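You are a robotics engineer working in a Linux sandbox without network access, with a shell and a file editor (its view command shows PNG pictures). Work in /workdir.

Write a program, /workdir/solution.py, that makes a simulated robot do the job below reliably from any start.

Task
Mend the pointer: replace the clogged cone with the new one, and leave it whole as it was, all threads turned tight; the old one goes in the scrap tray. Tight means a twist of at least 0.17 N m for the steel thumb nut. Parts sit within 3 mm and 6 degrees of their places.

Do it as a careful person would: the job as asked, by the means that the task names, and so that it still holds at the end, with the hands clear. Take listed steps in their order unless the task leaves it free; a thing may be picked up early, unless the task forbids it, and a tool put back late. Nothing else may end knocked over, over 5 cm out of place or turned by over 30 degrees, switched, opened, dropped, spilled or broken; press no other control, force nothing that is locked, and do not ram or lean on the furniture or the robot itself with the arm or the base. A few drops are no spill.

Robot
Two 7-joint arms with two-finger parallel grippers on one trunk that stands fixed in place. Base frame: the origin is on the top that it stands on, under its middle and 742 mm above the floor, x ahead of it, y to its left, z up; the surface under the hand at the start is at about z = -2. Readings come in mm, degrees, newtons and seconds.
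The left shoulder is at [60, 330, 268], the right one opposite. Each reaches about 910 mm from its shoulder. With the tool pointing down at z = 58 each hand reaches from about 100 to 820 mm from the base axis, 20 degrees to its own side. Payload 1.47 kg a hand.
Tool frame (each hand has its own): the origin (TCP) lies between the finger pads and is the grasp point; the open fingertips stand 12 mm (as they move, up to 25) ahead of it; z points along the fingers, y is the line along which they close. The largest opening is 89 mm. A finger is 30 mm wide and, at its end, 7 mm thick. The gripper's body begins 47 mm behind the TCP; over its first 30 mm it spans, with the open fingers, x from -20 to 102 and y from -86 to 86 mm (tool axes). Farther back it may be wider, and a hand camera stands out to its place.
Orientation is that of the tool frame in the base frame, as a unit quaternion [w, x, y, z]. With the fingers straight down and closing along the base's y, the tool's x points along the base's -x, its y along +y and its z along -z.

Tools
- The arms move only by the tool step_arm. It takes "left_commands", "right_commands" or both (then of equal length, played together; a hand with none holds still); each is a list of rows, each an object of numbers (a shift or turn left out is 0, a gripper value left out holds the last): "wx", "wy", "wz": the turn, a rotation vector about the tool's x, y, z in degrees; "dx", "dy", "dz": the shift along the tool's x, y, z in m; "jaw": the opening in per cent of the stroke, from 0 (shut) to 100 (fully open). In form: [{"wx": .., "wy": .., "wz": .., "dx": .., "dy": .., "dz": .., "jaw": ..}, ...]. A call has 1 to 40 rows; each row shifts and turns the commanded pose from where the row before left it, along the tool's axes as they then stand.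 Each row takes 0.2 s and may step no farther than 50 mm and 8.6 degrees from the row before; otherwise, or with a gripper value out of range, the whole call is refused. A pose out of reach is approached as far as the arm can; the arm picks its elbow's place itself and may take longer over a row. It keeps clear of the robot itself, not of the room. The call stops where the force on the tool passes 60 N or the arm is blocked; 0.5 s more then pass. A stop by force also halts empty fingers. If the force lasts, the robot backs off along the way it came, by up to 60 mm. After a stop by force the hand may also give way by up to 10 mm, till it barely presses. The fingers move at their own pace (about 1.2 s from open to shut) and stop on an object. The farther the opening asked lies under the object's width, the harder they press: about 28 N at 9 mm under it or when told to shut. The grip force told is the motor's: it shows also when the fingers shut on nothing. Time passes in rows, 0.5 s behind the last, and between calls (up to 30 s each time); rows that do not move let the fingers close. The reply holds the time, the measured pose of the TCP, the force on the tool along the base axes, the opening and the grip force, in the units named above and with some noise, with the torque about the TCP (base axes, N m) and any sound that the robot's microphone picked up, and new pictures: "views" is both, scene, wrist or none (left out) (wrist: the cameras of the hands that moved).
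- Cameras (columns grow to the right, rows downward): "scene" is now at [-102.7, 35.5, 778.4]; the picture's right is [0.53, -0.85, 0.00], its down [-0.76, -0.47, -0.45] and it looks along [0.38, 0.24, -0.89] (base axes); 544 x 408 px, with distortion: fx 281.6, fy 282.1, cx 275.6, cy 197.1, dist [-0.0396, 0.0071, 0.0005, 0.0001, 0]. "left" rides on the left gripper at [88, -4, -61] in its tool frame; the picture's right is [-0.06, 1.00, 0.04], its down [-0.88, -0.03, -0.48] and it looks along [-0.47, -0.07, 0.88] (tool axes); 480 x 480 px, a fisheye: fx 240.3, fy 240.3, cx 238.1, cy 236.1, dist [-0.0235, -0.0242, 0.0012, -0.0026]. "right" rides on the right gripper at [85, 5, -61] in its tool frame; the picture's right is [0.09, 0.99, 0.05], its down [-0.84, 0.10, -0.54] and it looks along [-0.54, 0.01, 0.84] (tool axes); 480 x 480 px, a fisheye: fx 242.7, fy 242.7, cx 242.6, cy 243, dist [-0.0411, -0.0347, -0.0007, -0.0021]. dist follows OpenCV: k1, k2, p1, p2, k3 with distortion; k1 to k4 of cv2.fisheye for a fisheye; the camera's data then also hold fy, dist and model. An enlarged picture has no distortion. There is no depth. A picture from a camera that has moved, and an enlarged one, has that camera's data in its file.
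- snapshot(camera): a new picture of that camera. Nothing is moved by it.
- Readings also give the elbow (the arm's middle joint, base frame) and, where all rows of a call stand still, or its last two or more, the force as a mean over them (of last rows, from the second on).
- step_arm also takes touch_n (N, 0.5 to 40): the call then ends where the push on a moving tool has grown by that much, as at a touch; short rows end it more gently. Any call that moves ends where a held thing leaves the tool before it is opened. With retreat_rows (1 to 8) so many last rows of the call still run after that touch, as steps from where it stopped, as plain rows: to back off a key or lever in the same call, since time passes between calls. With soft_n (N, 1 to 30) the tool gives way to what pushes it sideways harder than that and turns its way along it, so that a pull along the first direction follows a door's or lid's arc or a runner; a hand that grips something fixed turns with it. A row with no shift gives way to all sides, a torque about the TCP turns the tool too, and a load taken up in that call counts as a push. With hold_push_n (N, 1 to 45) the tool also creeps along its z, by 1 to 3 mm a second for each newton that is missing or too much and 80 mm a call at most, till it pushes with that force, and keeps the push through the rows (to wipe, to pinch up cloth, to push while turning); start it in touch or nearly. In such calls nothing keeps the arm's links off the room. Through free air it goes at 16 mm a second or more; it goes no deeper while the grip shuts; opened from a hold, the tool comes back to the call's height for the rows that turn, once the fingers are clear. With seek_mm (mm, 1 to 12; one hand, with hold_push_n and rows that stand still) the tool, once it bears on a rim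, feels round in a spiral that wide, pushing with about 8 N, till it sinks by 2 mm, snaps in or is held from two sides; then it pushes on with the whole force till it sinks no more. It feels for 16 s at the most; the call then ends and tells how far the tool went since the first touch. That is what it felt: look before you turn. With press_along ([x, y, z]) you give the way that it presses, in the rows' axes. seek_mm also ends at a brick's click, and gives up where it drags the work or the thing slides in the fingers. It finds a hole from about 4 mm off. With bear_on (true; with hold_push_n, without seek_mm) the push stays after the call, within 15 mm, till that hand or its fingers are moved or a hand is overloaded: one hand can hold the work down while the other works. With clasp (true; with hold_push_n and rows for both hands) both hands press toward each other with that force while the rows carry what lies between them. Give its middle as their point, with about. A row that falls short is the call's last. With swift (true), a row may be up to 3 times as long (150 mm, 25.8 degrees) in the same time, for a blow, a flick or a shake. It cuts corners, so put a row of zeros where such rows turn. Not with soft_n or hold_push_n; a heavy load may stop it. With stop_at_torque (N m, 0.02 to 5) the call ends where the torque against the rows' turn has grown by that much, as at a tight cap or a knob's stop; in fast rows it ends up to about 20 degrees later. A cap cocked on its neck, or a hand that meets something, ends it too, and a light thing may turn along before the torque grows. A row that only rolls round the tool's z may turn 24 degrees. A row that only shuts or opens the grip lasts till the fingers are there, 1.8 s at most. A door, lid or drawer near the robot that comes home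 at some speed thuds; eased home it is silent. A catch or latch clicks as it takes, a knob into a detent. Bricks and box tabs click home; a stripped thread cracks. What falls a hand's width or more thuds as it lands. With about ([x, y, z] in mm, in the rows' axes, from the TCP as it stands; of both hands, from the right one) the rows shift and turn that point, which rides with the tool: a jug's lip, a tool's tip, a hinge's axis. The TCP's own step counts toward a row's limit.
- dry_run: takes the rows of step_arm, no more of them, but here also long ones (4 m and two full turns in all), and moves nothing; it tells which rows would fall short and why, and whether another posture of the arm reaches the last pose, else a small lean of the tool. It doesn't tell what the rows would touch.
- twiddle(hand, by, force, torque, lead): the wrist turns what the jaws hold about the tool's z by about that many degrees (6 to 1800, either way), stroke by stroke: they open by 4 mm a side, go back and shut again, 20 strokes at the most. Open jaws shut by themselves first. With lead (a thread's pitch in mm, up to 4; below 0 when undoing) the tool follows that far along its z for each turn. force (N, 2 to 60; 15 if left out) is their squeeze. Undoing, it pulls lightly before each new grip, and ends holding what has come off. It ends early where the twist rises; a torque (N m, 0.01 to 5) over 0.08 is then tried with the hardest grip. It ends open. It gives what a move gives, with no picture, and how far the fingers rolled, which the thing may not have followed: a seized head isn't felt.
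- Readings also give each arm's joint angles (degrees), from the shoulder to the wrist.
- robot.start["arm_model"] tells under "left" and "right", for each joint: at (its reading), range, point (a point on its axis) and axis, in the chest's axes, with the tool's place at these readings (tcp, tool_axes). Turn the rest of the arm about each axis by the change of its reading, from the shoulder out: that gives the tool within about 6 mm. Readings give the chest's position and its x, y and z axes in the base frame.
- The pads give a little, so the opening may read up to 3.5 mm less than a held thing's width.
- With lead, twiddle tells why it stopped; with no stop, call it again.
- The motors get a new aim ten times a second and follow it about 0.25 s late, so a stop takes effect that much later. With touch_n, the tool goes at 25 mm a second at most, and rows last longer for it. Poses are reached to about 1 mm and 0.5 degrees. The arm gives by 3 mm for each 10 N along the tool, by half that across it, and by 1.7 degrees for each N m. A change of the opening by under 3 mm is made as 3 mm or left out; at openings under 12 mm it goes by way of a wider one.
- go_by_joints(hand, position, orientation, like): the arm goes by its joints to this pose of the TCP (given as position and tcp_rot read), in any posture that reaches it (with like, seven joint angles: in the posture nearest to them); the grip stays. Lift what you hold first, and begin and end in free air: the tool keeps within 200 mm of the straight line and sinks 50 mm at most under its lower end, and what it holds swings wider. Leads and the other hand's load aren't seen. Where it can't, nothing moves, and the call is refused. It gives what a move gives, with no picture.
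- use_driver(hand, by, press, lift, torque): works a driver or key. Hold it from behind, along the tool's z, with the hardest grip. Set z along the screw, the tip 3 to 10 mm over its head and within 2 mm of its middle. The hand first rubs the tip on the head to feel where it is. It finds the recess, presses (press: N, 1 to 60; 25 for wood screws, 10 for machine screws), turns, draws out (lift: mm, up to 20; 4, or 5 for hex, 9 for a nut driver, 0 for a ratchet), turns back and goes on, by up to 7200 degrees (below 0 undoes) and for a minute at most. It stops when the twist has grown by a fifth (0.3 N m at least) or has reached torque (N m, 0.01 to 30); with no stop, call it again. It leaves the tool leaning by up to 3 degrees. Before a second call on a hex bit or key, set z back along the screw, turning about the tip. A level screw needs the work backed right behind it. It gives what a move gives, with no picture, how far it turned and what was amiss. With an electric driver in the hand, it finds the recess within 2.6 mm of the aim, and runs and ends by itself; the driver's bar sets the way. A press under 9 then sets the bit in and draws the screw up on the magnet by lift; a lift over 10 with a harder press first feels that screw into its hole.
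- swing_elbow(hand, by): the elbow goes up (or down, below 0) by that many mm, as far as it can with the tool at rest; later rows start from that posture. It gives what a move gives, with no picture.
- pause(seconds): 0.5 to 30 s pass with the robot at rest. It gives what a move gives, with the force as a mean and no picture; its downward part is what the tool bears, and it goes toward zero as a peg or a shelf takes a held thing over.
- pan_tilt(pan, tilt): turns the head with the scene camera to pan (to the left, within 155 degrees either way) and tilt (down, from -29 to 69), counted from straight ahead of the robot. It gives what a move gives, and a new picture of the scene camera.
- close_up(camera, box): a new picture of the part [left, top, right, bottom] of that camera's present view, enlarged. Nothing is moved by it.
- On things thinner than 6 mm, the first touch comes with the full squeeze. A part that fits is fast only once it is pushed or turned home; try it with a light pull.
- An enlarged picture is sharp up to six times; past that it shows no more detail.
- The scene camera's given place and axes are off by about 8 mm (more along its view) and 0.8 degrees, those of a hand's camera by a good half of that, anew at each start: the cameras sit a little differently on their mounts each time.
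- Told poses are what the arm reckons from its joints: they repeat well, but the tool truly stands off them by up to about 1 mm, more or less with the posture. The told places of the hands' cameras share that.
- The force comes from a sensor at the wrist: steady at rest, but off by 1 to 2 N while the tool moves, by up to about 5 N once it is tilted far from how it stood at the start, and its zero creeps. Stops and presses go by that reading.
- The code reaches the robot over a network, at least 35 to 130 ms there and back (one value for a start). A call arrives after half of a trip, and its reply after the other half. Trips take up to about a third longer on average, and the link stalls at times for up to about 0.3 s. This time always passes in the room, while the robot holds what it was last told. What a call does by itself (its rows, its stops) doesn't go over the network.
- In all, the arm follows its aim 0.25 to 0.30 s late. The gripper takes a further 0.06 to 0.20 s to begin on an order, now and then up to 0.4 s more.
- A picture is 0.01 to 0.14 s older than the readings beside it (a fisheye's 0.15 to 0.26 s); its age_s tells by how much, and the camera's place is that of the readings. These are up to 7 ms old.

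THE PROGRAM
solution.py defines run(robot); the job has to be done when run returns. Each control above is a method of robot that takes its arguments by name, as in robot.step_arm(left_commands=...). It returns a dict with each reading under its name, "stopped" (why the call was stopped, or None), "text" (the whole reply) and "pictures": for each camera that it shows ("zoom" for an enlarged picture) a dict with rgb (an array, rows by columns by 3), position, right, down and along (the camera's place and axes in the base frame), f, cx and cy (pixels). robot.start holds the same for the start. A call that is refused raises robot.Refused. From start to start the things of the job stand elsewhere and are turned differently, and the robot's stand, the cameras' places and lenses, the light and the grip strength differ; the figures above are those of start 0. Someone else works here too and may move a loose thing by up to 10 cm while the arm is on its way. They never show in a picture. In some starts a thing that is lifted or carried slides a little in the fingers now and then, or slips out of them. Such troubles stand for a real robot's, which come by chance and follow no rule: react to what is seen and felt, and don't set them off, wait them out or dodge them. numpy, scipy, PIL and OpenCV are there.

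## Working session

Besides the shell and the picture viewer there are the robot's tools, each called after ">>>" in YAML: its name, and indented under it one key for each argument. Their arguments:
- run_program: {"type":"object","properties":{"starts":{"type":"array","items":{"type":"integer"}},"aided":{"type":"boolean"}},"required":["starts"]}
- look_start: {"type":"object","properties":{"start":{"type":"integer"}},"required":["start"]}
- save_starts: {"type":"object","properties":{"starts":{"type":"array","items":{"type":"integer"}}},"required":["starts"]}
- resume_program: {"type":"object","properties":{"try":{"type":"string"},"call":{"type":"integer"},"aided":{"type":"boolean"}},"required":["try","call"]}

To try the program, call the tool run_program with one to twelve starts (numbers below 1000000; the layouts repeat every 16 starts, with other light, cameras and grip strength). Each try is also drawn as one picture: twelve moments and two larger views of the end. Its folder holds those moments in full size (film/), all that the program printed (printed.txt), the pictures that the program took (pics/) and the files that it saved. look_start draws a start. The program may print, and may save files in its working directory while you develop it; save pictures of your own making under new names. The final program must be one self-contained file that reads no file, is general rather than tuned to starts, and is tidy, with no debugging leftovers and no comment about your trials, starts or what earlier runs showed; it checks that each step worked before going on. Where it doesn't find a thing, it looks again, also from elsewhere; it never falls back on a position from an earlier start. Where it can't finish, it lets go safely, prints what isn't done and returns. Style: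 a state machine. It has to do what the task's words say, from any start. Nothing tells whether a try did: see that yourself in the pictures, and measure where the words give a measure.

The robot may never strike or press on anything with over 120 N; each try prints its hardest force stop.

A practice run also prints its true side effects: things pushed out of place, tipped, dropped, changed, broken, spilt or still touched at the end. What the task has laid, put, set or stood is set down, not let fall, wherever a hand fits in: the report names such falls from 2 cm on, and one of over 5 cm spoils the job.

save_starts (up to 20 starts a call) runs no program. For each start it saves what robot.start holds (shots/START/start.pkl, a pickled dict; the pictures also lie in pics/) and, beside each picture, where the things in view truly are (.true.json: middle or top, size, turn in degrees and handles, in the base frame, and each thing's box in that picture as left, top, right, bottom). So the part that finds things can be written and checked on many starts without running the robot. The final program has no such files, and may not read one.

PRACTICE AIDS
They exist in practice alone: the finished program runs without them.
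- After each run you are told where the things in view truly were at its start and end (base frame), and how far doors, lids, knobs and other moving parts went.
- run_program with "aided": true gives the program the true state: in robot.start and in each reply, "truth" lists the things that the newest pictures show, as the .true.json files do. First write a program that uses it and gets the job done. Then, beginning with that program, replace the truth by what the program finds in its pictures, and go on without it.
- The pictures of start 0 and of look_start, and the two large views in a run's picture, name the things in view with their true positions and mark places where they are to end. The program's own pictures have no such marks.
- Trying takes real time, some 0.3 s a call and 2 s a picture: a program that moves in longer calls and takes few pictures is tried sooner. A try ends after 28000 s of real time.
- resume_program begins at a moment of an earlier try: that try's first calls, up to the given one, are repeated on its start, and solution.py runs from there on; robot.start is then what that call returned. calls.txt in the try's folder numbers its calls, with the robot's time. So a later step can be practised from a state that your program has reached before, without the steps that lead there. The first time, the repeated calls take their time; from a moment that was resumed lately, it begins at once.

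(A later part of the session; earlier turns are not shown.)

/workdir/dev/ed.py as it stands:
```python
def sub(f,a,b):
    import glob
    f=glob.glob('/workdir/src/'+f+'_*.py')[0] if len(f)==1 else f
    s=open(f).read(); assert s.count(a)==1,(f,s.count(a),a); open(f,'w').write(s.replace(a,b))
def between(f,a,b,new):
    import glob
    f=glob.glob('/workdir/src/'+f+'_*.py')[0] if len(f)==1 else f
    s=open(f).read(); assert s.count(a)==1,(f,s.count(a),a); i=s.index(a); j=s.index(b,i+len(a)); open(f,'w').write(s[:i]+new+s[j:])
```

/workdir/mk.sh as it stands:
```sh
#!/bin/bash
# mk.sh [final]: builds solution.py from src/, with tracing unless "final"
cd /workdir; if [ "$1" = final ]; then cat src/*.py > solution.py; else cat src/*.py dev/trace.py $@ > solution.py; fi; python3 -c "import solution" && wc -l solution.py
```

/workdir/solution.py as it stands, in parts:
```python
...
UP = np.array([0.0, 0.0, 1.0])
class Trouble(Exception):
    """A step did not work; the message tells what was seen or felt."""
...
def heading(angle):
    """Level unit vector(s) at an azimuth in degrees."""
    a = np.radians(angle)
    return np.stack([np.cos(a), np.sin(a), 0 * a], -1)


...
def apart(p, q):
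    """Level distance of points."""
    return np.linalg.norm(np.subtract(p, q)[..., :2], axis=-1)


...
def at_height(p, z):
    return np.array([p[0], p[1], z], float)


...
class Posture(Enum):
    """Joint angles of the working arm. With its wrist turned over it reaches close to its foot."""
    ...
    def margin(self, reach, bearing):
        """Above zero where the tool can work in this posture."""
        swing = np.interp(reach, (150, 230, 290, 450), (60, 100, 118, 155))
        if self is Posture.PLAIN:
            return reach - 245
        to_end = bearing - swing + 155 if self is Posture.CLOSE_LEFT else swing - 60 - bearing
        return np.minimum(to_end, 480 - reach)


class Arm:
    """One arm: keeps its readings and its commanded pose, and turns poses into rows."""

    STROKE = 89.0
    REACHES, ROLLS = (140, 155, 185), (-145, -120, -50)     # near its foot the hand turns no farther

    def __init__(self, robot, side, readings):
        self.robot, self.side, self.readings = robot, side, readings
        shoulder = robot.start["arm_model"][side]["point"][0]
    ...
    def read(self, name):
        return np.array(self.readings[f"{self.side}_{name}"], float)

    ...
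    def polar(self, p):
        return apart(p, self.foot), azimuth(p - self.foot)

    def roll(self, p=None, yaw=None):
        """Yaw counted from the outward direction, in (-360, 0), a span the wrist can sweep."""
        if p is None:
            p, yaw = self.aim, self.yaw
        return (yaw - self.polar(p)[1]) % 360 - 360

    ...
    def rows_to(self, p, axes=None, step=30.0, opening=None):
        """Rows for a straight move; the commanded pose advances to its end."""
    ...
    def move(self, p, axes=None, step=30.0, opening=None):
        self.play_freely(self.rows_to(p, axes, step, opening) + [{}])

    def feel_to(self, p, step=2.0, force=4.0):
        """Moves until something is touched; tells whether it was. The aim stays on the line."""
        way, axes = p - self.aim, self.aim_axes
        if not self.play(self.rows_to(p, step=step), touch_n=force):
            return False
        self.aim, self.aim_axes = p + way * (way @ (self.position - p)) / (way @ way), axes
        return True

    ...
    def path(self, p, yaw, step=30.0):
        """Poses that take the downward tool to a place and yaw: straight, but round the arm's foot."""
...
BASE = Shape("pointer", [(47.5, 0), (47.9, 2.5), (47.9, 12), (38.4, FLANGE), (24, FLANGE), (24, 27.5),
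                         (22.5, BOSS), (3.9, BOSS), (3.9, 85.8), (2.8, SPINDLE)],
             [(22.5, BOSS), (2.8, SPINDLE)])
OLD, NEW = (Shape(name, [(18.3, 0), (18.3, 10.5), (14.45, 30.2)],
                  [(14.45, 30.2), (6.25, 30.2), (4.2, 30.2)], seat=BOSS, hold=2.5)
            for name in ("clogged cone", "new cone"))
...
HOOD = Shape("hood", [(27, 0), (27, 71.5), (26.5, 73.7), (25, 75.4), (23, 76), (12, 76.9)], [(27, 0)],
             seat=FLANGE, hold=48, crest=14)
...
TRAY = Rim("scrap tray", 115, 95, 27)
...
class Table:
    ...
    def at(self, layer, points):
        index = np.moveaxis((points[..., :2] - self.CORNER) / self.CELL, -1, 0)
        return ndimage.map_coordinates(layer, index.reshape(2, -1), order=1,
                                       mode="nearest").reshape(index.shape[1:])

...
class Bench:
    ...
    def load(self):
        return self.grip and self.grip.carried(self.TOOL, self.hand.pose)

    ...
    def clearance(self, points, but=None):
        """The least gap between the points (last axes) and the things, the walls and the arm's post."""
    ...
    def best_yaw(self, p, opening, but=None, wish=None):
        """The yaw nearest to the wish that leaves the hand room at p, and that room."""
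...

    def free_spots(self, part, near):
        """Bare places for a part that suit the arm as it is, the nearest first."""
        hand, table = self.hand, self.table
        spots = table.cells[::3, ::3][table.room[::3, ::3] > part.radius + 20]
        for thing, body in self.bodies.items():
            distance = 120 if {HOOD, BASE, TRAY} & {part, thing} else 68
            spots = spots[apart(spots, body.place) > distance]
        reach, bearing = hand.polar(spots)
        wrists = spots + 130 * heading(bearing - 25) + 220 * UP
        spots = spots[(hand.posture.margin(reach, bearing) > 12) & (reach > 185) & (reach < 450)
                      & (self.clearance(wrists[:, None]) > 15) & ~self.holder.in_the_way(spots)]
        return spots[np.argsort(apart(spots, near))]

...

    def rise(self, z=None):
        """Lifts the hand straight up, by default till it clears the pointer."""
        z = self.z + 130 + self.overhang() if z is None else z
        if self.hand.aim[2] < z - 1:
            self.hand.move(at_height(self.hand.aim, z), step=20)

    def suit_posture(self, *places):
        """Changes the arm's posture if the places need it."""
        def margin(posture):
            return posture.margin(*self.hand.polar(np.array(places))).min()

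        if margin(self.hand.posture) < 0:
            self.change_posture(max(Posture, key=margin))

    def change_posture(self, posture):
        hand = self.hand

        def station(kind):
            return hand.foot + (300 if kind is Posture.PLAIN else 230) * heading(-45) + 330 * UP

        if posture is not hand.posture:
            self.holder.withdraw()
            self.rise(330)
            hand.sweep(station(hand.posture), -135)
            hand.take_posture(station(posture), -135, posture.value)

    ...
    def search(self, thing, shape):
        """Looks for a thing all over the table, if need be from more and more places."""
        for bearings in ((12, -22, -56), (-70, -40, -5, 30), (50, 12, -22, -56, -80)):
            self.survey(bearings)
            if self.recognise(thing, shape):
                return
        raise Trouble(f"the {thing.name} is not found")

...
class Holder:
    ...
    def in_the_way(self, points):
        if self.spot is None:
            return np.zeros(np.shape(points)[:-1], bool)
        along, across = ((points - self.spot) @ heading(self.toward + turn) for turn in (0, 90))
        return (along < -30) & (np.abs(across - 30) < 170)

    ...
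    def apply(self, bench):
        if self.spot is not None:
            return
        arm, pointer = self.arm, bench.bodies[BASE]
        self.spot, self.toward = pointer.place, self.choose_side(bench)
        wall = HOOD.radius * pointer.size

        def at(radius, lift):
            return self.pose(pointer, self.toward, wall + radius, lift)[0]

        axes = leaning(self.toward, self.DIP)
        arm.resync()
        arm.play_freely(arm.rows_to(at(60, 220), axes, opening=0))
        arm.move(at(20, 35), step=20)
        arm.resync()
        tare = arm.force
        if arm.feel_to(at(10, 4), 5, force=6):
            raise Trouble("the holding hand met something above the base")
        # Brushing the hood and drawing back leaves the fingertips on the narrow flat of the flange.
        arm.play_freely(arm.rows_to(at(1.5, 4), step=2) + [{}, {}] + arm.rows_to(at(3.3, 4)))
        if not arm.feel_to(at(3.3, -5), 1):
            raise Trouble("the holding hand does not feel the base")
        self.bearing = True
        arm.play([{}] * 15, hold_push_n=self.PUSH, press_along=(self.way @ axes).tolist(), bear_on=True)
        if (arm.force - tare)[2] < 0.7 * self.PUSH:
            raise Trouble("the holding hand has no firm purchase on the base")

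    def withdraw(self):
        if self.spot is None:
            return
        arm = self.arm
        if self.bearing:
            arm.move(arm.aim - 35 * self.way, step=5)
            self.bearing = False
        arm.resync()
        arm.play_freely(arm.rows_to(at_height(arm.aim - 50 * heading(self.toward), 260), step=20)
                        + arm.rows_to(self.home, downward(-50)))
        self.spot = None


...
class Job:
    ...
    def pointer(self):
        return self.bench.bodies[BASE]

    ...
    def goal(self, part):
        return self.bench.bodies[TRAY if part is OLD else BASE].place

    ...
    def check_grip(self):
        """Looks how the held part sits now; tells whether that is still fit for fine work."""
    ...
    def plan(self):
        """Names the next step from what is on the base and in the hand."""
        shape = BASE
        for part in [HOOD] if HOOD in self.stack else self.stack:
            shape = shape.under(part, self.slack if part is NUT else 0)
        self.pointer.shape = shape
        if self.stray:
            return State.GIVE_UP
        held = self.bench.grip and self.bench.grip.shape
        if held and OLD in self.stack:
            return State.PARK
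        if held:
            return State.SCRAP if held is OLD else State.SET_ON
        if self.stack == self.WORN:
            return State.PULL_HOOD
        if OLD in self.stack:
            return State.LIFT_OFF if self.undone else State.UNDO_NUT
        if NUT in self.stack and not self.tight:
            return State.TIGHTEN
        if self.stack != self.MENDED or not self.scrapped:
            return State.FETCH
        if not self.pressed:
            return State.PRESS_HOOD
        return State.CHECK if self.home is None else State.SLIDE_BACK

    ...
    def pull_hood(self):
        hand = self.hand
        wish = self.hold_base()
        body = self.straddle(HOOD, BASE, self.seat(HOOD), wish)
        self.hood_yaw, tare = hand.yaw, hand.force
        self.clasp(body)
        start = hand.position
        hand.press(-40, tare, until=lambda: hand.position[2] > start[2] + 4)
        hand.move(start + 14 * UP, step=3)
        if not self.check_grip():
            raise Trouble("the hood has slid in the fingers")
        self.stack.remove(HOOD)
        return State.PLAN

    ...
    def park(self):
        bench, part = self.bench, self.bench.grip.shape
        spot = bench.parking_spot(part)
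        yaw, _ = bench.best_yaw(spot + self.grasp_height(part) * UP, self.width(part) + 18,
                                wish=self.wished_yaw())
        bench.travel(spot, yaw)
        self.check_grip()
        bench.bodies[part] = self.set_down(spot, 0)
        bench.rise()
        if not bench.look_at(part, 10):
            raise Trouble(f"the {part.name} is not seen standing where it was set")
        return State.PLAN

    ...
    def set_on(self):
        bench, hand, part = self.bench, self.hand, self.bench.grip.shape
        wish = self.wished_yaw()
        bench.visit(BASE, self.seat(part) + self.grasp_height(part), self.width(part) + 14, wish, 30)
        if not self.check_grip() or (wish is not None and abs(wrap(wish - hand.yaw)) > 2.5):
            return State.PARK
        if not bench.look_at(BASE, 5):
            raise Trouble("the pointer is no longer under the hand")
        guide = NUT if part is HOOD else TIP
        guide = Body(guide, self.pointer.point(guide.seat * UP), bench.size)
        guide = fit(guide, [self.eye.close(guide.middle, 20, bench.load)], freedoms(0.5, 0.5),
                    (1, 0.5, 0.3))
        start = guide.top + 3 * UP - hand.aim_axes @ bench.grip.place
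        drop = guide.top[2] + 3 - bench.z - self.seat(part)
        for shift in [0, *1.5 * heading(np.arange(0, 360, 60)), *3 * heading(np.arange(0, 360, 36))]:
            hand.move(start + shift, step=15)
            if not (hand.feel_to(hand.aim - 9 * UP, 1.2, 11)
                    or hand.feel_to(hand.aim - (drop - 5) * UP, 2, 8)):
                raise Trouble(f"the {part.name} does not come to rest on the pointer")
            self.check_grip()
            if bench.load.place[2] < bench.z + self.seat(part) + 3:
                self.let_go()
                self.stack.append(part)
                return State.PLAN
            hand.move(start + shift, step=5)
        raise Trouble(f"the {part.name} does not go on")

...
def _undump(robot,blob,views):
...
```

```bash
cd /workdir; cat src/c_vision.py src/d_shapes.py src/e_table.py
```

```text
# ---------------------------------------------------------------- pictures

class View:
    """A picture with its camera; tool is the pose of the hand that carries the camera."""

    def __init__(self, picture, tool=None):
        self.picture, self.tool = picture, tool
        self.told_eye = np.array(picture["position"], float)
        self.told_axes = np.stack([picture[k] for k in ("right", "down", "along")], 1)
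        self.correct(np.zeros(6))
        self.tones = np.log(cv2.GaussianBlur(np.float32(picture["rgb"]), (0, 0), 0.8) + 25)
        self.clear = np.zeros(self.tones.shape[:2], np.uint8)
        self.clear[3:-3, 3:-3] = 1
        if picture.get("model") == "fisheye":
            rows, columns = np.indices(self.clear.shape)
            rim = 0.47 * min(self.clear.shape)
            self.clear[np.hypot(columns - picture["cx"], rows - picture["cy"]) > rim] = 0
        self.fields = {}

    def correct(self, mount):
        """Applies the error of the camera's mount: a shift and a turn in the tool's axes."""
        axes = np.eye(3) if self.tool is None else self.tool[1]
        self.eye = self.told_eye + axes @ mount[:3]
        self.axes = turned(axes @ mount[3:]) @ self.told_axes

    def project(self, points):
        x, y, z = np.moveaxis((points - self.eye) @ self.axes, -1, 0)
        picture = self.picture
        k = picture.get("dist")
        if picture.get("model") == "fisheye":
            r = np.hypot(x, y) + 1e-9
            angle = np.minimum(np.arctan2(r, z), 1.3)
            gain = angle * np.polyval([k[3], k[2], k[1], k[0], 1], angle ** 2) / r
        else:
            gain = 1 / np.maximum(z, 1)
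            if k is not None:
                gain = gain * np.polyval([k[1], k[0], 1], np.minimum((x * x + y * y) * gain ** 2, 3))
        return np.stack([picture["f"] * x * gain + picture["cx"],
                         picture.get("fy", picture["f"]) * y * gain + picture["cy"]], -1) - 0.5

    def pixels_per_mm(self, point):
        return self.picture["f"] / np.linalg.norm(point - self.eye)

    def hide(self, corners):
        """Marks what lies behind a convex body as unseen."""
        outline = cv2.convexHull(np.int32(np.clip(self.project(corners), -2e4, 2e4)))
        cv2.fillConvexPoly(self.clear, outline, 0)

    def pick(self, image, pixels):
        """The image's values at the nearest pixels; the border stands for all outside."""
        height, width = self.clear.shape
        columns = np.clip(pixels[..., 0] + 0.5, 0, width - 1).astype(int)
        rows = np.clip(pixels[..., 1] + 0.5, 0, height - 1).astype(int)
        return image[rows, columns]

    def sees(self, points):
        return self.pick(self.clear, self.project(points)) > 0

    @cached_property
    def blueness(self):
        """Blue against red, counted from the level that parts the table from grey things."""
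        blue = np.log(cv2.GaussianBlur(np.float32(self.picture["rgb"]), (0, 0), 1) + 6) @ [-1, 0, 1]
        values = blue[self.clear > 0]
        level = np.percentile(values, [20, 90]).mean()
        for _ in range(4):
            level = (np.median(values[values < level]) + np.median(values[values >= level])) / 2
        return blue - level

    @cached_property
    def bare(self):
        """The pixels that show the bare table."""
        return ndimage.binary_opening((self.blueness > 0) & (self.clear > 0), iterations=1)

    def normals(self, points, tangents):
        along = self.project(points + 0.1 * tangents) - self.project(points)
        along /= np.linalg.norm(along, axis=-1, keepdims=True) + 1e-9
        return along[..., ::-1] * [1, -1]

    def field(self, slack):
        """Edge directions as doubled angles, of size near 1 within slack pixels of any edge."""
        slack = max(0.5, round(2 * slack) / 2)
        if slack not in self.fields:
            smooth = cv2.GaussianBlur(self.tones, (0, 0), 0.6 * slack)
            gradient = (cv2.Sobel(smooth, -1, 1, 0) + 1j * cv2.Sobel(smooth, -1, 0, 1)) / 8
            floor = (0.035 / np.hypot(0.6 * slack, 1.2)) ** 2
            self.fields[slack] = (gradient ** 2).sum(2) / ((np.abs(gradient) ** 2).sum(2) + floor)
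        return self.fields[slack]

    def agreement(self, points, tangents, shifts, slack_mm):
        """For each shift of an outline: how well it lies on edges (0 to 1), and the share seen."""
        normals = self.normals(points, tangents)
        pixels = self.project(points + shifts[:, None])
        field = self.field(slack_mm * self.pixels_per_mm(points.mean(0)))
        seen = self.pick(self.clear, pixels)
        match = (self.pick(field, pixels) * (normals[:, 0] - 1j * normals[:, 1]) ** 2).real
        return (match * seen).mean(1), seen.mean(1)

    def edges_near(self, points, tangents, reach):
        """The picture's edges within reach pixels of an outline: pixels, normals, which exist."""
        pixels, normals = self.project(points), self.normals(points, tangents)
        steps = np.arange(-np.ceil(reach) - 1, np.ceil(reach) + 1.1, 0.5)
        line = pixels[:, None] + steps[:, None] * normals[:, None]
        beside = (normals[:, ::-1] * [1, -1])[:, None]
        tones = sum(cv2.remap(self.tones, np.float32(line + k * beside), None, cv2.INTER_CUBIC,
                              borderMode=cv2.BORDER_REPLICATE) for k in (-1.5, 0, 1.5)) / 3
        light = np.exp(tones - tones.mean(1, keepdims=True))
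        slope = np.linalg.norm(light[:, 2:] - light[:, :-2], axis=2)
        before, here, after = slope[:, :-2], slope[:, 1:-1], slope[:, 2:]
        peaks = (here >= before) & (here > after) & (here > 0.018)
        merit = peaks * np.sqrt(here) / (1 + (steps[2:-2] / reach) ** 2)
        best = np.arange(len(points)), merit.argmax(1)
        bend = np.minimum(before[best] - 2 * here[best] + after[best], -1e-9)
        offset = steps[2:-2][best[1]] + np.clip((before[best] - after[best]) / bend / 4, -0.3, 0.3)
        found = (merit[best] > 0) & (self.pick(self.clear, pixels) > 0)
        return pixels + offset[:, None] * normals, normals, found


class Shape:
    """A body of revolution: its profile (radius, height) and the circles that show as edges.

    A part also has the height of its seat in the pointer, that of the fingertips on it, and that
    of a crest which stands on its top.
    """

    def __init__(self, name, profile, creases, seat=0.0, hold=0.0, crest=0.0):
        self.name, self.seat, self.hold, self.crest = name, seat, hold, crest
        self.profile = np.array(profile, float)
        self.creases = np.array(creases, float).reshape(-1, 2)
        self.radius, self.height = self.profile.max(0)
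        rims = [r * heading(np.arange(0, 360, 20)) + z * UP for r, z in self.profile]
        self.surface = np.vstack([*rims, 0 * UP, self.height * UP])

    def under(self, other, slack=0.0):
        """This body with a part on its seat, or by slack above it."""
        own, seat = self.profile, other.seat + slack
        lift, top = [0, seat], seat + other.height
        below = (own[:, 1] < seat) | ((own[:, 1] == seat) & (own[:, 0] > other.profile[0, 0]))
        profile = [own[below], other.profile + lift]
        if self.height > top:
            profile += [[(np.interp(top, own[:, 1], own[:, 0]), top)], own[own[:, 1] > top]]
        shown = (self.creases[:, 1] <= seat) | (self.creases[:, 1] > top)
        creases = np.vstack([self.creases[shown], other.creases + lift])
        return Shape(self.name, np.vstack(profile), creases, crest=other.crest)

    def girth(self, z):
        """The radius at a height; 0 above and below the body."""
        return np.interp(z, *self.profile.T[::-1], left=0, right=0)

    def ring(self, margin):
        """Points on the table all round the body."""
        return (self.radius + margin) * heading(np.arange(0, 360, 20))

    def outline(self, eye):
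        """Points and tangents of the edges seen from eye, all in the body's own frame."""
        profile = np.vstack([(0, 0), self.profile, (0, self.height)])
        run = np.diff(profile, axis=0)
        far, toward = np.hypot(eye[0], eye[1]) + 1e-6, azimuth(eye)
        # A band of the surface faces the eye where gain * cos(angle from the eye) > bound.
        gain = run[:, 1] * far
        bound = run[:, 1] * profile[:-1, 0] + run[:, 0] * (eye[2] - profile[:-1, 1])
        angles = np.arange(3.75, 360, 7.5)
        faces = gain[:, None] * np.cos(np.radians(angles)) > bound[:, None]
        circles = {tuple(corner): angles[faces[i] != faces[i + 1]]
                   for i, corner in enumerate(self.profile)}
        circles.update({tuple(crease): angles for crease in self.creases})
        points = [r * heading(toward + a) + z * UP for (r, z), a in circles.items()]
        tangents = [heading(toward + a + 90) for a in circles.values()]
        for i in np.flatnonzero(np.abs(bound) < np.abs(gain)):
            length = np.linalg.norm(run[i])
            count = int(length / 2.5 + 0.5)
            along = profile[i] + (np.arange(count)[:, None] + 0.5) / max(count, 1) * run[i]
            for side in (1, -1):
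                out = heading(toward + side * np.degrees(np.arccos(bound[i] / gain[i])))
                points.append(along @ [out, UP])
                tangents.append(np.tile(run[i] @ [out, UP] / length, (count, 1)))
        points, tangents = np.vstack(points), np.vstack(tangents)
        rays = (eye - points) / np.linalg.norm(eye - points, axis=1, keepdims=True)
        path = points[:, None] + np.arange(0, self.height + self.radius, 1.5)[:, None] * rays[:, None]
        inside = apart(path, 0) < self.girth(path[..., 2]) - 0.15
        seen = ~inside[:, 1:].any(1)
        return points[seen], tangents[seen]


class Rim:
    """The rim of an oblong tray."""

    crest = 0.0

    def __init__(self, name, length, width, height):
        self.name, self.radius, self.height = name, np.hypot(length, width) / 2, height
        corners = np.array([(a * length / 2, b * width / 2, height)
                            for a, b in ((1, 1), (-1, 1), (-1, -1), (1, -1))])
        self.surface = np.vstack([corners, corners - height * UP])
        sides = np.roll(corners, -1, 0) - corners
        shares = np.linspace(0.12, 0.88, 16)
        self.points = np.vstack([corners + share * sides for share in shares])
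        self.tangents = np.tile(sides / np.linalg.norm(sides, axis=1)[:, None], (len(shares), 1))

    def girth(self, z):
        return self.radius

    def ring(self, margin):
        return self.points * (1, 1, 0) + margin * np.cross(self.tangents, UP)

    def outline(self, eye):
        return self.points, self.tangents


class Body:
    """A shape at a place (the middle of its foot), with a size factor and axes."""

    def __init__(self, shape, place, size=1.0, axes=None):
        self.shape, self.place, self.size = shape, np.array(place, float), size
        self.axes = np.eye(3) if axes is None else axes
        self.support = 0.0

    def point(self, local):
        return self.place + self.size * np.asarray(local) @ self.axes.T

    @property
    def middle(self):
        return self.point(UP * self.shape.height / 2)

    @property
    def top(self):
        return self.point(UP * self.shape.height)

    @property
    def tilt(self):
        return np.degrees(np.arccos(np.clip(self.axes[2, 2], -1, 1)))

    @property
    def surface(self):
        return self.point(self.shape.surface)

    def local_outline(self, view):
        return self.shape.outline((view.eye - self.place) @ self.axes / self.size)

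    def outline(self, view):
        points, tangents = self.local_outline(view)
        return self.point(points), tangents @ self.axes.T

    def changed(self, by):
        """A copy changed by a shift (3), a growth (1) and a turn about its middle (3)."""
        body = Body(self.shape, self.place + by[:3], self.size * (1 + by[3]), self.axes)
        if np.any(by[4:7]):
            middle = body.middle
            body.axes = turned(by[4:7]) @ self.axes
            body.place += middle - body.middle
        return body

    def moved_to(self, place):
        return Body(self.shape, place, self.size, self.axes)

    def carried(self, before, after):
        """Where the body is once the tool has gone from one pose to another."""
        turn = after[1] @ before[1].T
        return Body(self.shape, after[0] + turn @ (self.place - before[0]), self.size,
                    turn @ self.axes)


def freedoms(*sizes):
    """Rows for fit: each of the changes by itself, left out where its size is 0."""
    rows = np.diag(np.r_[sizes, np.zeros(max(7 - len(sizes), 0))])
    return rows[rows.any(1)]


def fit(body, views, freedom, reaches=(2.0, 1.0, 0.5, 0.4), mount=None):
    """Fits a body's outline to the edges in the views; returns the fitted body.

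    The rows of freedom are the changes that are allowed, each as large as it is likely to be:
    seven columns as in Body.changed and, with mount, six more that refine it in place.
    The body's support is the share of its visible outline that lies on edges.
    """
    total = np.zeros(len(freedom))
    for reach in reaches:
        matches = []
        for view in views:
            local, tangents = body.local_outline(view)
            density = view.pixels_per_mm(body.middle)
            pixels, normals, found = view.edges_near(body.point(local), tangents @ body.axes.T,
                                                     max(reach * density, 1.5))
            tolerance = max(0.3 * reach * density, 0.45)
            matches.append((view, local[found], pixels[found], normals[found] / tolerance,
                            max(view.sees(body.point(local)).sum(), 0.4 * len(local))))

        def misses(step):
            change = step @ freedom
            trial, gaps = body.changed(change), []
            for view, local, pixels, normals, _ in matches:
                if mount is not None:
                    view.correct(mount + change[7:])
                gaps.append(((view.project(trial.point(local)) - pixels) * normals).sum(1))
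            return gaps

        gaps = np.concatenate(misses(0 * total))
        slopes = np.stack([(np.concatenate(misses(0.01 * unit)) - gaps) / 0.01
                           for unit in np.eye(len(total))], 1)
        step = 0 * total
        for _ in range(8):
            weighted = slopes.T * 0.25 / (1 + (gaps + slopes @ step) ** 2)
            step = -np.linalg.solve(weighted @ slopes + np.eye(len(total)), weighted @ gaps + total)
        supports = [(np.abs(gap) < 2).sum() / match[-1] for gap, match in zip(misses(step), matches)]
        total += step
        body = body.changed(step @ freedom)
        body.support = min(supports)
        if mount is not None:
            mount += (step @ freedom)[7:]
    return body



def agreement(body, views, places, slack):
    """How well the body's outline lies on the views' edges at each of the places (0 to 1)."""
    totals = np.zeros((2, len(places)))
    tiles = np.round((places - places.mean(0)) / 70)
    for tile in np.unique(tiles, axis=0):
        chosen = (tiles == tile).all(1)
        trial = body.moved_to(places[chosen].mean(0))
        for view in views:
            totals[:, chosen] += view.agreement(*trial.outline(view), places[chosen] - trial.place,
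                                                slack)
    return totals[0] / np.maximum(totals[1], 0.6)


# ---------------------------------------------------------------- the things, in mm at size 1

FLANGE, BOSS, SPINDLE = 21.0, 29.0, 87.0
PITCH, THREAD = 1.25, 7.7
BASE = Shape("pointer", [(47.5, 0), (47.9, 2.5), (47.9, 12), (38.4, FLANGE), (24, FLANGE), (24, 27.5),
                         (22.5, BOSS), (3.9, BOSS), (3.9, 85.8), (2.8, SPINDLE)],
             [(22.5, BOSS), (2.8, SPINDLE)])
OLD, NEW = (Shape(name, [(18.3, 0), (18.3, 10.5), (14.45, 30.2)],
                  [(14.45, 30.2), (6.25, 30.2), (4.2, 30.2)], seat=BOSS, hold=2.5)
            for name in ("clogged cone", "new cone"))
COLLAR = Shape("collar", [(10.9, 0), (11.3, 0.5), (11.3, 14.5), (10.8, 15)], [(10.8, 15), (4.6, 15)],
               seat=59.2, hold=2.5)
NUT = Shape("nut", [(7.5, 0), (7.5, 5), (12.5, 5), (12.5, 14), (11.5, 15)], [(11.5, 15), (4.2, 15)],
            seat=74.2, hold=4.5)
HOOD = Shape("hood", [(27, 0), (27, 71.5), (26.5, 73.7), (25, 75.4), (23, 76), (12, 76.9)], [(27, 0)],
             seat=FLANGE, hold=48, crest=14)
TUBE, TUBE_OFFSET = Shape("tube", [(6.05, 0), (6.05, 13.4), (5.4, 14)], [(4.2, 14)]), 15.0
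TIP = Shape("spindle's tip", [(3.9, 0), (3.9, 8.8), (2.8, 10)], [(2.8, 10)], seat=SPINDLE - 10)
TRAY = Rim("scrap tray", 115, 95, 27)


# ---------------------------------------------------------------- the table

class Table:
    """A map made from wide views: where the table is bare, and where tall things or walls rise."""

    CELL, CORNER, COUNT = 5.0, np.array([-250.0, -450.0]), (230, 300)

    def __init__(self, views, z):
        self.views, self.z = views, z
        grid = self.CORNER + self.CELL * np.moveaxis(np.indices(self.COUNT), 0, -1)
        self.cells = np.dstack([grid, np.full(self.COUNT, z)])
        patches, _ = ndimage.label(np.any([v.pick(v.bare, v.project(self.cells)) for v in views], 0))
        if not patches.any():
            raise Trouble("the table is not seen")
        bare = patches == np.bincount(patches[patches > 0]).argmax()
        top = np.zeros(self.COUNT, np.uint8)
        cv2.fillConvexPoly(top, cv2.convexHull(cv2.findNonZero(np.uint8(bare))), 1)
        self.room = self.depth(bare)
        self.to_wall = self.depth(top > 0)
        self.to_tall = self.depth(bare | (self.depth(self.room > -75) > 95))

    def depth(self, mask):
        """How deep each cell lies inside the mask; below zero outside it."""
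        return self.CELL * (ndimage.distance_transform_edt(mask) - ndimage.distance_transform_edt(~mask))

    def at(self, layer, points):
        index = np.moveaxis((points[..., :2] - self.CORNER) / self.CELL, -1, 0)
        return ndimage.map_coordinates(layer, index.reshape(2, -1), order=1,
                                       mode="nearest").reshape(index.shape[1:])

    def likeness(self, body, places):
        """How much each place looks like the body standing free on the table (0 to 1)."""
        def bare_share(margin):
            ring = body.point(body.shape.ring(margin)) - body.place
            return (self.at(self.room, places[:, None] + ring) > 0).mean(1)

        alone = np.minimum(bare_share(18) / 0.6, 1) * np.minimum(1.4 - bare_share(-10), 1)
        return alone * agreement(body, self.views, places, 4.0)

    def blueness(self, patches):
        """For each patch of points, the least blueness that a view shows there."""
        return np.min([np.median(view.pick(view.blueness * view.clear, view.project(patches)), axis=-1)
                       for view in self.views], axis=0)
```

```bash
cd /workdir; cat dev/trace.py dev/ed.py dev/l dev/rs.py dev/rec.py dev/data.py; ls runs | tail -12; nproc; free -g
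```

```text
# ======== development tracing (not part of the final program)
import pickle, sys, traceback
np.set_printoptions(precision=2,suppress=True,linewidth=200)
_D=[]; _J={}; _T={}
def _log(*a): print(*a,file=open('log.txt','a'))
def _who():
    f=sys._getframe(2); n=[]
    while f and f.f_code.co_name!='run':
        if f.f_code.co_name[0] not in '_<' and f.f_code.co_name not in('play','play_freely','call'): n.append(f.f_code.co_name)
        f=f.f_back
    return '/'.join(n[::-1])
_call0=Arm.call; _N=[0]
def _call(self,tool,**a):
    _N[0]+=1
    r=_call0(self,tool,**a); tt=r.get('truth'); tt=tt.get('things',tt) if isinstance(tt,dict) else tt; _J['truth']=tt
    if tool not in('snapshot','close_up','dry_run'):
        extra=[l for l in r['text'].split('\n') if l.startswith('heard') or 'out of reach' in l]
        _log(_N[0],'t%.0f'%r['t'],self.side[0],_who(),self.position,'y%.1f'%(azimuth(self.axes[:,1])-90),'F',self.force,'T%.2f'%self.read('torque')[2],'w%.1f'%self.width,'J',np.r_[self.read('joint angles'),self.read('elbow')[1]].astype(int),'TOUCH' if 'changed by as much' in (r['stopped'] or '') else (r['stopped'] or '')[:150],*extra)
        h=_J['job'].holder
        if h.bearing and self.side=='left': _log('      HOLD',h.arm.position,'F',h.arm.force,'Jr',h.arm.read('joint angles').astype(int))
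    for t in tt or []:
        if 'centre' in t and 'tone' not in t['name']:
            k=(t['centre'],t['yaw'],t['tilt'])
            if _T.get(t['name'])!=k: _log('      TRUE',t['name'],*k,t['foot_top_z']); _T[t['name']]=k
    return r
Arm.call=_call
_view0=Eye.view
def _view(self,picture,load):
    v=_view0(self,picture,load)
    v.rec=dict(n=_N[0],tag=_who(),cam='left',pic={**picture,'rgb':cv2.imencode('.png',picture['rgb'])[1]},p=self.arm.position,R=self.arm.axes,w=self.arm.width,truth=_J.get('truth'),mount=self.mount.copy(),clear=cv2.imencode('.png',v.clear)[1],fits=[],z=_J['job'].bench.z,size=_J['job'].bench.size)
    _D.append(v.rec); return v
Eye.view=_view
_fit0=fit
def fit(body,views,*a,**k):
    b=_fit0(body,views,*a,**k)
    _log('   ',_N[0],'fit',_who().split('/')[-1],b.shape.name,b.place,'d',b.place-body.place,'size %.3f tilt %.1f sup %.2f'%(b.size,np.degrees(np.arccos(min(1,b.axes[2,2]))),b.support),'agree %.2f'%_J.get('agree',0))
    for v in views: v.rec['fits'].append(dict(name=b.shape.name,profile=getattr(b.shape,'profile',None),creases=getattr(b.shape,'creases',None),place=b.place.copy(),size=b.size,axes=b.axes,support=b.support))
    return b
_ag0=agreement
def agreement(*a):
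    s=_ag0(*a); _J['agree']=s.max(); return s
_rec0=Bench.recognise
def _rec(self,thing,*a):
    ok=_rec0(self,thing,*a); _log('    recognise',thing.name,ok,self.bodies[thing].place if ok else ''); return ok
Bench.recognise=_rec
import io, zlib, base64
_SH={k:globals()[k] for k in 'BASE OLD NEW COLLAR NUT HOOD TRAY'.split()}
_SNAP={}; _RESUME=None
def _dump(job,state):
    class P(pickle.Pickler):
        def persistent_id(s,o):
            if o is job.hand.robot: return 'robot'
            if o is job.hand.readings: return 'readings'
            for k,v in _SH.items():
                if o is v: return k
            if isinstance(o,type) and globals().get(o.__name__) is o: return ('cls',o.__name__)
            if isinstance(o,State): return ('state',o.name)
            if isinstance(o,View):
                if not hasattr(o,'png'): o.png=cv2.imencode('.png',o.picture['rgb'])[1].tobytes()
                _V[id(o)]=(o,{**o.picture,'rgb':o.png},o.tool,cv2.imencode('.png',o.clear)[1])
                return ('view',id(o),o.eye,o.axes)
            if isinstance(o,Table): return ('table',o.views,o.z)
    f=io.BytesIO(); P(f).dump(job); _SNAP[_N[0]]=(state,f.getvalue())
_V={}
def _undump(robot,blob,views):
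    readings=dict(robot.start)
    class U(pickle.Unpickler):
        def persistent_load(s,k):
            if k=='robot': return robot
            if k=='readings': return readings
            if isinstance(k,str): return _SH[k]
            if k[0]=='cls': return globals()[k[1]]
            if k[0]=='state': return State[k[1]]
            if k[0]=='table': return Table(k[1],k[2])
            pic,tool,clear=views[k[1]]
            v=View({**pic,'rgb':cv2.imdecode(np.frombuffer(pic['rgb'],np.uint8),1)},tool); v.clear=cv2.imdecode(clear,0); v.eye,v.axes=k[2:]; v.rec={'fits':[]}; return v
    return U(io.BytesIO(blob)).load()
def _wrap_state(name):
    f=getattr(Job,name)
    def g(self):
        if _J.get('jump'): return State[_J.pop('jump').upper()]
        if name in('plan','recover'): _dump(self,name)
        _log('==',name,_N[0])
        try: return f(self)
        except Trouble as t: _log('!! TROUBLE',t); raise
    g.__code__=g.__code__.replace(co_name='_g'); setattr(Job,name,g)
def run(robot):
    for s in State:
        if hasattr(Job,s.name.lower()): _wrap_state(s.name.lower())
    if _RESUME:
        n,state,blob,views=pickle.loads(zlib.decompress(base64.b64decode(_RESUME)))
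        job=_undump(robot,blob,views); _N[0]=n; _J['jump']=state; job.troubles.clear(); _patch(job)
    else: job=Job(robot)
    _J['job']=job
    try: job.run()
    except Exception: _log(traceback.format_exc()); print("CRASH",traceback.format_exc()[-100:])
    _log('END mount',job.eye.mount,'z %.2f size %.3f'%(job.bench.z,job.bench.size))
    pickle.dump(_D,open('data.pkl','wb')); pickle.dump((_SNAP,{k:v[1:] for k,v in _V.items()}),open('snap.pkl','wb'))
def _patch(job): pass
def sub(f,a,b):
    import glob
    f=glob.glob('/workdir/src/'+f+'_*.py')[0] if len(f)==1 else f
    s=open(f).read(); assert s.count(a)==1,(f,s.count(a),a); open(f,'w').write(s.replace(a,b))
def between(f,a,b,new):
    import glob
    f=glob.glob('/workdir/src/'+f+'_*.py')[0] if len(f)==1 else f
    s=open(f).read(); assert s.count(a)==1,(f,s.count(a),a); i=s.index(a); j=s.index(b,i+len(a)); open(f,'w').write(s[:i]+new+s[j:])
#!/bin/bash
# l RUN FROM_REGEX N [width] [exclude]: prints N log lines from the first match
awk -v p="$2" '$0~p{f=1} f' /workdir/runs/$1/log.txt | grep -vE "${5:-HOLD}" | head -$3 | sed -E "${J:+#}"'s/ J \[[^]]*\]//'| sed -E 's/ +/ /g; s#[a-z_/]*/([a-z_]+/[a-z_]+) #\1 #' | cut -c1-${4:-140}
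# rs.py RUN CALL [patch files]: builds solution.py to resume that run at that call
import sys,pickle,zlib,base64,os,pickletools
S,V=pickle.load(open('/workdir/runs/%s/snap.pkl'%sys.argv[1],'rb')); n=int(sys.argv[2])
if n not in S: print(sorted(S)); sys.exit(1)
state,blob=S[n]; ints={a for _,a,_ in pickletools.genops(blob) if isinstance(a,int)}
open('/tmp/resume.py','w').write('_RESUME=%r\n'%base64.b64encode(zlib.compress(pickle.dumps((n,state,blob,{k:v for k,v in V.items() if k in ints})))))
os.system('/workdir/mk.sh /tmp/resume.py '+' '.join(sys.argv[3:])); print(state,os.path.getsize('/workdir/solution.py'))
import sys; sys.path.insert(0,'/workdir/dev')
from data import *
import time
exec(src('a','b','c','d','e','f'))
_s=open('/workdir/dev/ba.py').read(); exec(_s[_s.index('def rays'):_s.index('if __name__')])
def view_of(e):
    v=View(e['pic'],(e['p'],e['R'])); v.correct(e['mount']); v.clear=cv2.imdecode(e['clear'],0); v.e=e; return v
def body_of(f,shape=None):
    b=Body(shape or Shape(f['name'],f['profile'],f['creases']),f['place'],f['size'],f['axes']); b.support=f['support']; return b
def show(v,b=None,txt='',k=2):
    im=draw(v,*([b.outline(v)[0]] if b else []),k=k); cv2.putText(im,txt,(5,15*k),0,.45*k,(0,255,255),k); return im
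import pickle,glob,cv2,re,sys,numpy as np
sys.path.insert(0,'/workdir')
from mont import mont
def load(d):
    D=pickle.load(open(d+'/data.pkl','rb'))
    for e in D:
        if 'pic' in e: e['pic']['rgb']=cv2.imdecode(e['pic']['rgb'],1)
    return D
def runs(*pre): return sorted([d for p in pre for d in glob.glob(f'/workdir/runs/{p}_start*')],key=lambda d:(d.split('/')[-1][:3],int(d.split('start')[-1])))
def bgr(e,txt=None):
    im=np.ascontiguousarray(e['pic']['rgb'][...,::-1])
    if txt: cv2.putText(im,txt,(5,25),0,0.9,(0,255,255),2)
    return im
def src(*names):
    import builtins
    return ''.join(open(f).read() for n in names for f in glob.glob(f'/workdir/src/{n}_*.py'))
def truth(D):
    T={}
    for e in D:
        for t in e.get('truth') or []:
            if 'centre' in t: T.setdefault(t['name'],t)
    return T
def draw(view,*outlines,k=2):
    im=cv2.resize(np.ascontiguousarray(view.picture['rgb'][...,::-1]),None,fx=k,fy=k,interpolation=cv2.INTER_CUBIC)
    for pts,col in zip(outlines,((0,0,255),(0,255,0),(255,0,255))):
        for u,s in zip(view.project(pts),view.sees(pts)):
            cv2.circle(im,tuple(int(v) for v in np.clip((u*k+(k-1)/2)*8,-1e5,1e5)),10,col if s else (255,255,0),-1,cv2.LINE_AA,3)
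    return im
np.set_printoptions(precision=2,suppress=True,linewidth=200)
025_start0
025_start2
025_start5
025_start8
026_start8
027_start2
028_start8
029_start0
030_start11
030_start2
030_start5
030_start8
2
               total        used        free      shared  buff/cache   available
Mem:               3           0           3           0           0           3
Swap:              0           0           0
```

View /workdir/start0/pics/000_scene.png

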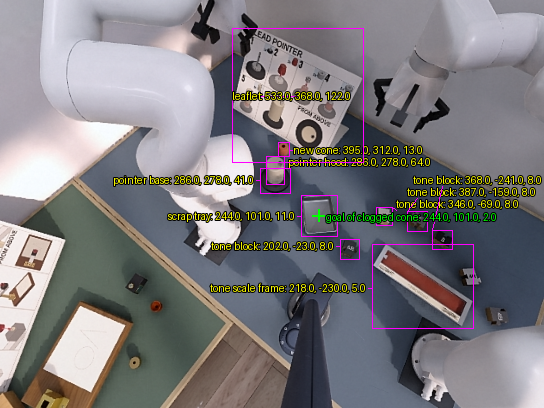

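```bash
cd /workdir; for s in 2 5 8 11; do echo "--- $s"; grep -E "^==|TROUBLE" runs/030_start$s/log.txt | tr '\n' ' ' | cut -c1-900; echo; done; dev/l 030_start2 "== set_on" 400 | grep -A22 "== set_on" | tail -30
```

```text
--- 2
== survey 0 == measure 10 == plan 30 == pull_hood 30 == plan 52 == park 52 == plan 60 == undo_nut 60 == plan 80 == lift_off 80 == plan 91 == park 91 == plan 99 == lift_off 99 == plan 109 == park 109 == plan 117 == lift_off 117 == plan 127 == scrap 127 == plan 134 == fetch 134 == plan 143 == set_on 143 == plan 153 == fetch 153 == plan 162 == set_on 162 == plan 180 == fetch 180 == plan 189 == set_on 189 !! TROUBLE the nut does not come to rest on the pointer == recover 197 == plan 199 == set_on 199 !! TROUBLE the nut does not come to rest on the pointer == give_up 207 

--- 5
== survey 0 == measure 10 !! TROUBLE the views of the pointer do not agree == recover 28 == survey 30 == measure 40 == make_room 58 == measure 65 == plan 84 == pull_hood 84 == plan 105 == park 105 !! TROUBLE no free place is seen for the hood == recover 105 == plan 109 == park 109 !! TROUBLE no free place is seen for the hood == give_up 109 

--- 8
== survey 0 == measure 10 == plan 30 == pull_hood 30 == plan 52 == park 52 == plan 60 == undo_nut 60 == plan 82 == lift_off 82 == plan 93 == park 93 == plan 101 == lift_off 101 == plan 111 == park 111 == plan 119 == lift_off 119 == plan 129 == scrap 129 == plan 136 == fetch 136 !! TROUBLE the fingers met something on their way round the new cone == recover 146 == plan 149 == fetch 149 !! TROUBLE the fingers met something on their way round the new cone == give_up 155 

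--- 11
== survey 0 == measure 10 == plan 32 == pull_hood 32 !! TROUBLE the right hand cannot reach its aim == recover 36 == plan 39 == pull_hood 39 !! TROUBLE the right hand cannot reach its aim == give_up 43 

 194 fit set_on spindle's tip [367.06 259.49 70.31] d [-0.22 0.11 0. ] size 1.021 tilt 0.0 sup 0.75 agree 0.82
195 t342 l set_on/move [367.4 260.5 113.4] y-113.4 F [-0.2 0.5 -0.1] T0.01 w25.2 
 TRUE steel thumb nut [367.0, 260.0, 91.0] -166.0 0 [83.0, 99.0]
196 t344 l set_on/feel_to [367. 260.6 105.1] y-113.4 F [0.5 0.2 0.1] T0.01 w25.2 
 TRUE steel thumb nut [367.0, 260.0, 83.0] -166.0 1 [75.0, 91.0]
197 t345 l set_on/feel_to [367.3 260.6 103.7] y-113.4 F [-2. 0.4 5.2] T0.00 w25.2 
 TRUE steel thumb nut [367.0, 260.0, 81.0] -166.0 0 [73.0, 89.0]
!! TROUBLE the nut does not come to rest on the pointer
== recover 197
198 t346 l recover/move [367. 260. 122.2] y-113.4 F [-0.3 -0.1 0. ] T0.00 w25.2 
 TRUE new cone [360.0, 261.0, 36.0] 151.0 0 [21.0, 52.0]
 TRUE clamp collar [361.0, 261.0, 59.0] -116.0 0 [52.0, 67.0]
 TRUE steel thumb nut [367.0, 259.0, 99.0] -166.0 0 [91.0, 107.0]
 TRUE pointer base [360.0, 261.0, 36.0] -117.0 0 [-9.0, 81.0]
199 t348 l rise/move [367.2 260.2 151.8] y-113.4 F [ 0. 0.3 -0.6] T-0.01 w25.2 
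--
== set_on 199
200 t351 l travel/carry [355. 232.3 121.6] y-113.4 F [ 0. 0.3 -0.1] T0.02 w25.2 
 TRUE steel thumb nut [355.0, 231.0, 99.0] -166.0 1 [91.0, 107.0]
 201 fit look_at pointer [360.84 261.23 -8.3 ] d [ 0.57 -0.15 0. ] size 1.021 tilt 0.0 sup 0.70 agree 0.77
 202 fit check_grip nut [354.65 231.08 91.58] d [-0.14 -0.33 -0.22] size 1.017 tilt 1.0 sup 0.98 agree 0.89
 203 fit look_at pointer [360.68 260.8 -8.3 ] d [-0.17 0.58 0. ] size 1.021 tilt 0.0 sup 0.59 agree 0.78
 204 fit set_on spindle's tip [360.28 260.84 70.31] d [-0.39 0.04 0. ] size 1.021 tilt 0.0 sup 0.75 agree 0.78
205 t353 l set_on/move [359.8 262.6 113.9] y-113.3 F [-0.5 0.2 -0.4] T0.00 w25.2 
206 t355 l set_on/feel_to [360.4 262.7 105.5] y-113.4 F [-0.3 -0.3 -0.3] T0.00 w25.2 
207 t356 l set_on/feel_to [360.6 262.2 103.9] y-113.4 F [-2.8 0.5 5.8] T-0.01 w25.2 
 TRUE clamp collar [360.0, 261.0, 59.0] -116.0 0 [52.0, 67.0]
!! TROUBLE the nut does not come to rest on the pointer
== give_up 207
END mount [-3.91 -5.24 -0.87 0.11 0.05 0.18] z -8.30 size 1.021
```

```bash
cd /workdir; cat > dev/snap.py <<'EOF'
# usage: exec(open('dev/snap.py').read()); job=restore(run,call)
import sys,pickle,types,os
sys.path.insert(0,'/workdir'); os.system('/workdir/mk.sh >/dev/null')
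import solution as S
from solution import *
def restore(run,call):
    snaps,V=pickle.load(open('/workdir/runs/%s/snap.pkl'%run,'rb'))
    robot=types.SimpleNamespace(start={})
    job=S._undump(robot,snaps[call][1],V); S._J['job']=job
    import re
    for side in 'lr':
        L=[l for l in open('/workdir/runs/%s/log.txt'%run) if re.match(r'\d+ t\d+ '+side,l) and int(l.split()[0])<=call]
        J=[float(x) for x in re.search(r'J \[([^]]*)\]',L[-1]).group(1).split()][:7]
        arm=job.hand if side=='l' else job.holder.arm
        arm.readings.update({arm.side+'_joint angles':J,arm.side+'_position':arm.aim,arm.side+'_tcp_rot':np.roll(Rotation.from_matrix(arm.aim_axes).as_quat(),1),arm.side+'_width':float(re.search(r' w([\d.]+)',L[-1]).group(1))})
    return job
def plot(job,*marks):
    b=job.bench; t=b.table
    im=np.zeros(t.COUNT+(3,),np.uint8); im[t.to_wall>0]=(60,60,60); im[t.room>0]=(140,90,60); im[(t.to_tall<0)]=(0,0,120)
    im=cv2.resize(im,None,fx=3,fy=3,interpolation=cv2.INTER_NEAREST)
    px=lambda p:tuple(int(v) for v in ((np.array(p[:2])-t.CORNER)/t.CELL*3)[::-1])
    for k,v in b.bodies.items(): cv2.circle(im,px(v.place),int(v.shape.radius*.6),(255,255,255),1)
    cv2.circle(im,px(job.hand.foot),int(75*.6),(0,255,255),1)
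    for m,c in zip(marks,((0,255,0),(0,200,255),(255,0,255))):
        for p in m: cv2.circle(im,px(p),1,c,-1)
    return im[::-1,::-1]
EOF
python3 - <<'EOF'
exec(open('/workdir/dev/ed.py').read())
between('b','''        swing = np.interp(reach, (150''','''class Arm:''','''        if self is Posture.PLAIN:
            return reach - 245
        swing = np.interp(reach, (150, 180, 230, 290, 450), (30, 70, 100, 118, 155))
        if self is Posture.CLOSE_LEFT:
            return np.minimum(bearing - swing + 155, 480 - reach)
        return np.min([swing - 60 - bearing, 480 - reach, reach - 185], axis=0)


''')
between('f','''    def free_spots(self, part, near):''','''    def rise(''','''    def free_spots(self, part, goal):
        """Bare places, the best first, to set a part down on its way to a goal."""
        hand, table = self.hand, self.table
        spots = table.cells[::3, ::3][table.room[::3, ::3] > part.radius + 20]
        reach, bearing = hand.polar(spots)
        onward = np.max([np.minimum(posture.margin(reach, bearing) - 12,
                                    posture.margin(*hand.polar(goal))) for posture in Posture], axis=0)
        wrists = spots + 130 * heading(bearing - 25) + 220 * UP
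        margins = [hand.posture.margin(reach, bearing) - 12, onward, reach - 185, 450 - reach,
                   self.clearance(wrists[:, None]) - 15]
        for thing, body in self.bodies.items():
            wanted = 120 if {HOOD, BASE, TRAY} & {part, thing} else 68
            margins.append((apart(spots, body.place) - wanted) / 2)
        want = -np.minimum(margins, 0).sum(0)
        cost = apart(spots, goal) + 40 * want + 150 * self.holder.in_the_way(spots)
        return spots[want < 20][np.argsort(cost[want < 20])]

    def parking_spot(self, part, goal):
        for spot in self.free_spots(part, goal):
            if self.best_yaw(spot + (part.hold + 23) * UP, 2 * part.radius + 18)[1] > 14:
                return spot
        raise Trouble(f"no free place is seen for the {part.name}")

''')
between('f','''    def suit_posture(self, *places):''','''    def change_posture''','''    def suits(self, place):
        return self.hand.posture.margin(*self.hand.polar(place)) > -5

    def suit_posture(self, *places):
        """Changes the arm's posture if the places need it, and another one suits them all."""
        margins = {posture: posture.margin(*self.hand.polar(np.array(places))).min()
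                   for posture in Posture}
        if margins[self.hand.posture] < 0 < max(margins.values()) and not self.grip:
            self.change_posture(max(margins, key=margins.get))

''')
sub('f','arm.rows_to(at(60, 220), axes, opening=0)','arm.rows_to(at(120, 140), axes, opening=0)')
sub('f','at_height(arm.aim - 50 * heading(self.toward), 260)','arm.aim - 100 * heading(self.toward) + 110 * UP')
sub('c','body.support = min(supports)','body.support = np.mean(supports)')
sub('g','''        if held and OLD in self.stack:''','''        if held and (OLD in self.stack or not self.bench.suits(self.goal(held))):''')
sub('g','bench.parking_spot(part)','bench.parking_spot(part, self.goal(part))')
between('g','''        for shift in [0, *1.5''','''            self.check_grip()
            if bench.load.place[2]''','''        bench.rise(start[2] + 1)
        for shift in [0, *1.5 * heading(np.arange(0, 360, 60)), *3 * heading(np.arange(0, 360, 36))]:
            hand.move(start + shift, step=15)
            if not (hand.feel_to(hand.aim - 8 * UP, 1.2, 11)
                    or hand.feel_to(hand.aim - drop * UP, 2, 7)):
                raise Trouble(f"the {part.name} does not come to rest on the pointer")
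''')
EOF
python3 - <<'EOF'
exec(open('/workdir/dev/snap.py').read())
job=restore('030_start5',105); b=job.bench
sp=b.free_spots(HOOD,job.pointer.place); print(len(sp),sp[:5],job.pointer.place, job.hand.posture)
print(b.parking_spot(HOOD,job.pointer.place))
cv2.imwrite('/tmp/m.png',plot(job,sp,sp[:3]))
EOF
```

```text
22 [[125.   165.    -5.88]
 [140.   150.    -5.88]
 [125.   150.    -5.88]
 [170.   555.    -5.88]
 [185.   555.    -5.88]] [251.25 359.75  -5.88] Posture.CLOSE_LEFT
[125.   165.    -5.88]
```

View /tmp/m.png

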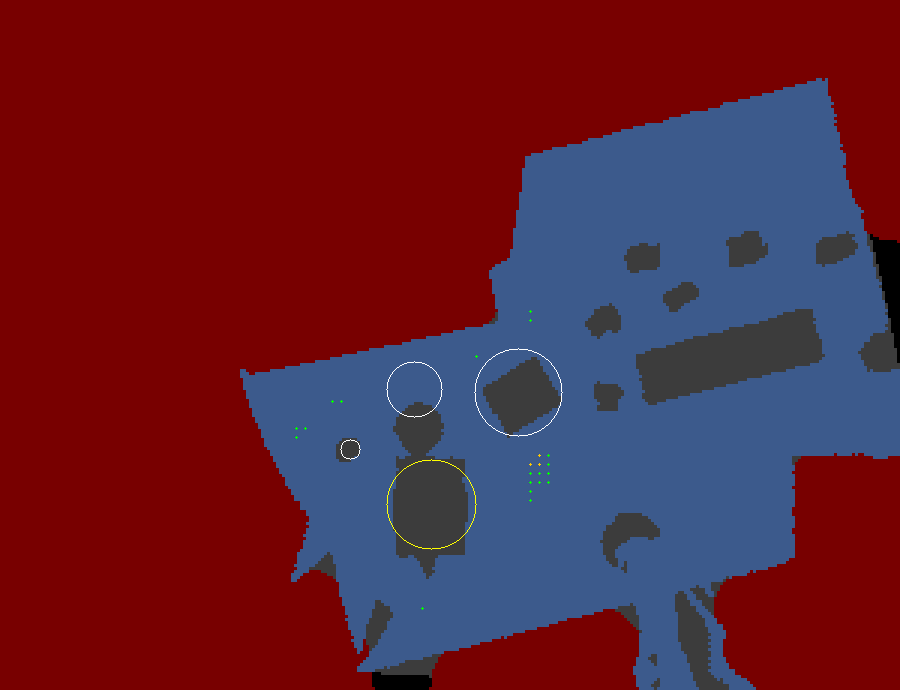

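```bash
cd /workdir; python3 dev/rs.py 030_start2 189
```

```text
1522 solution.py
plan 2216253
```

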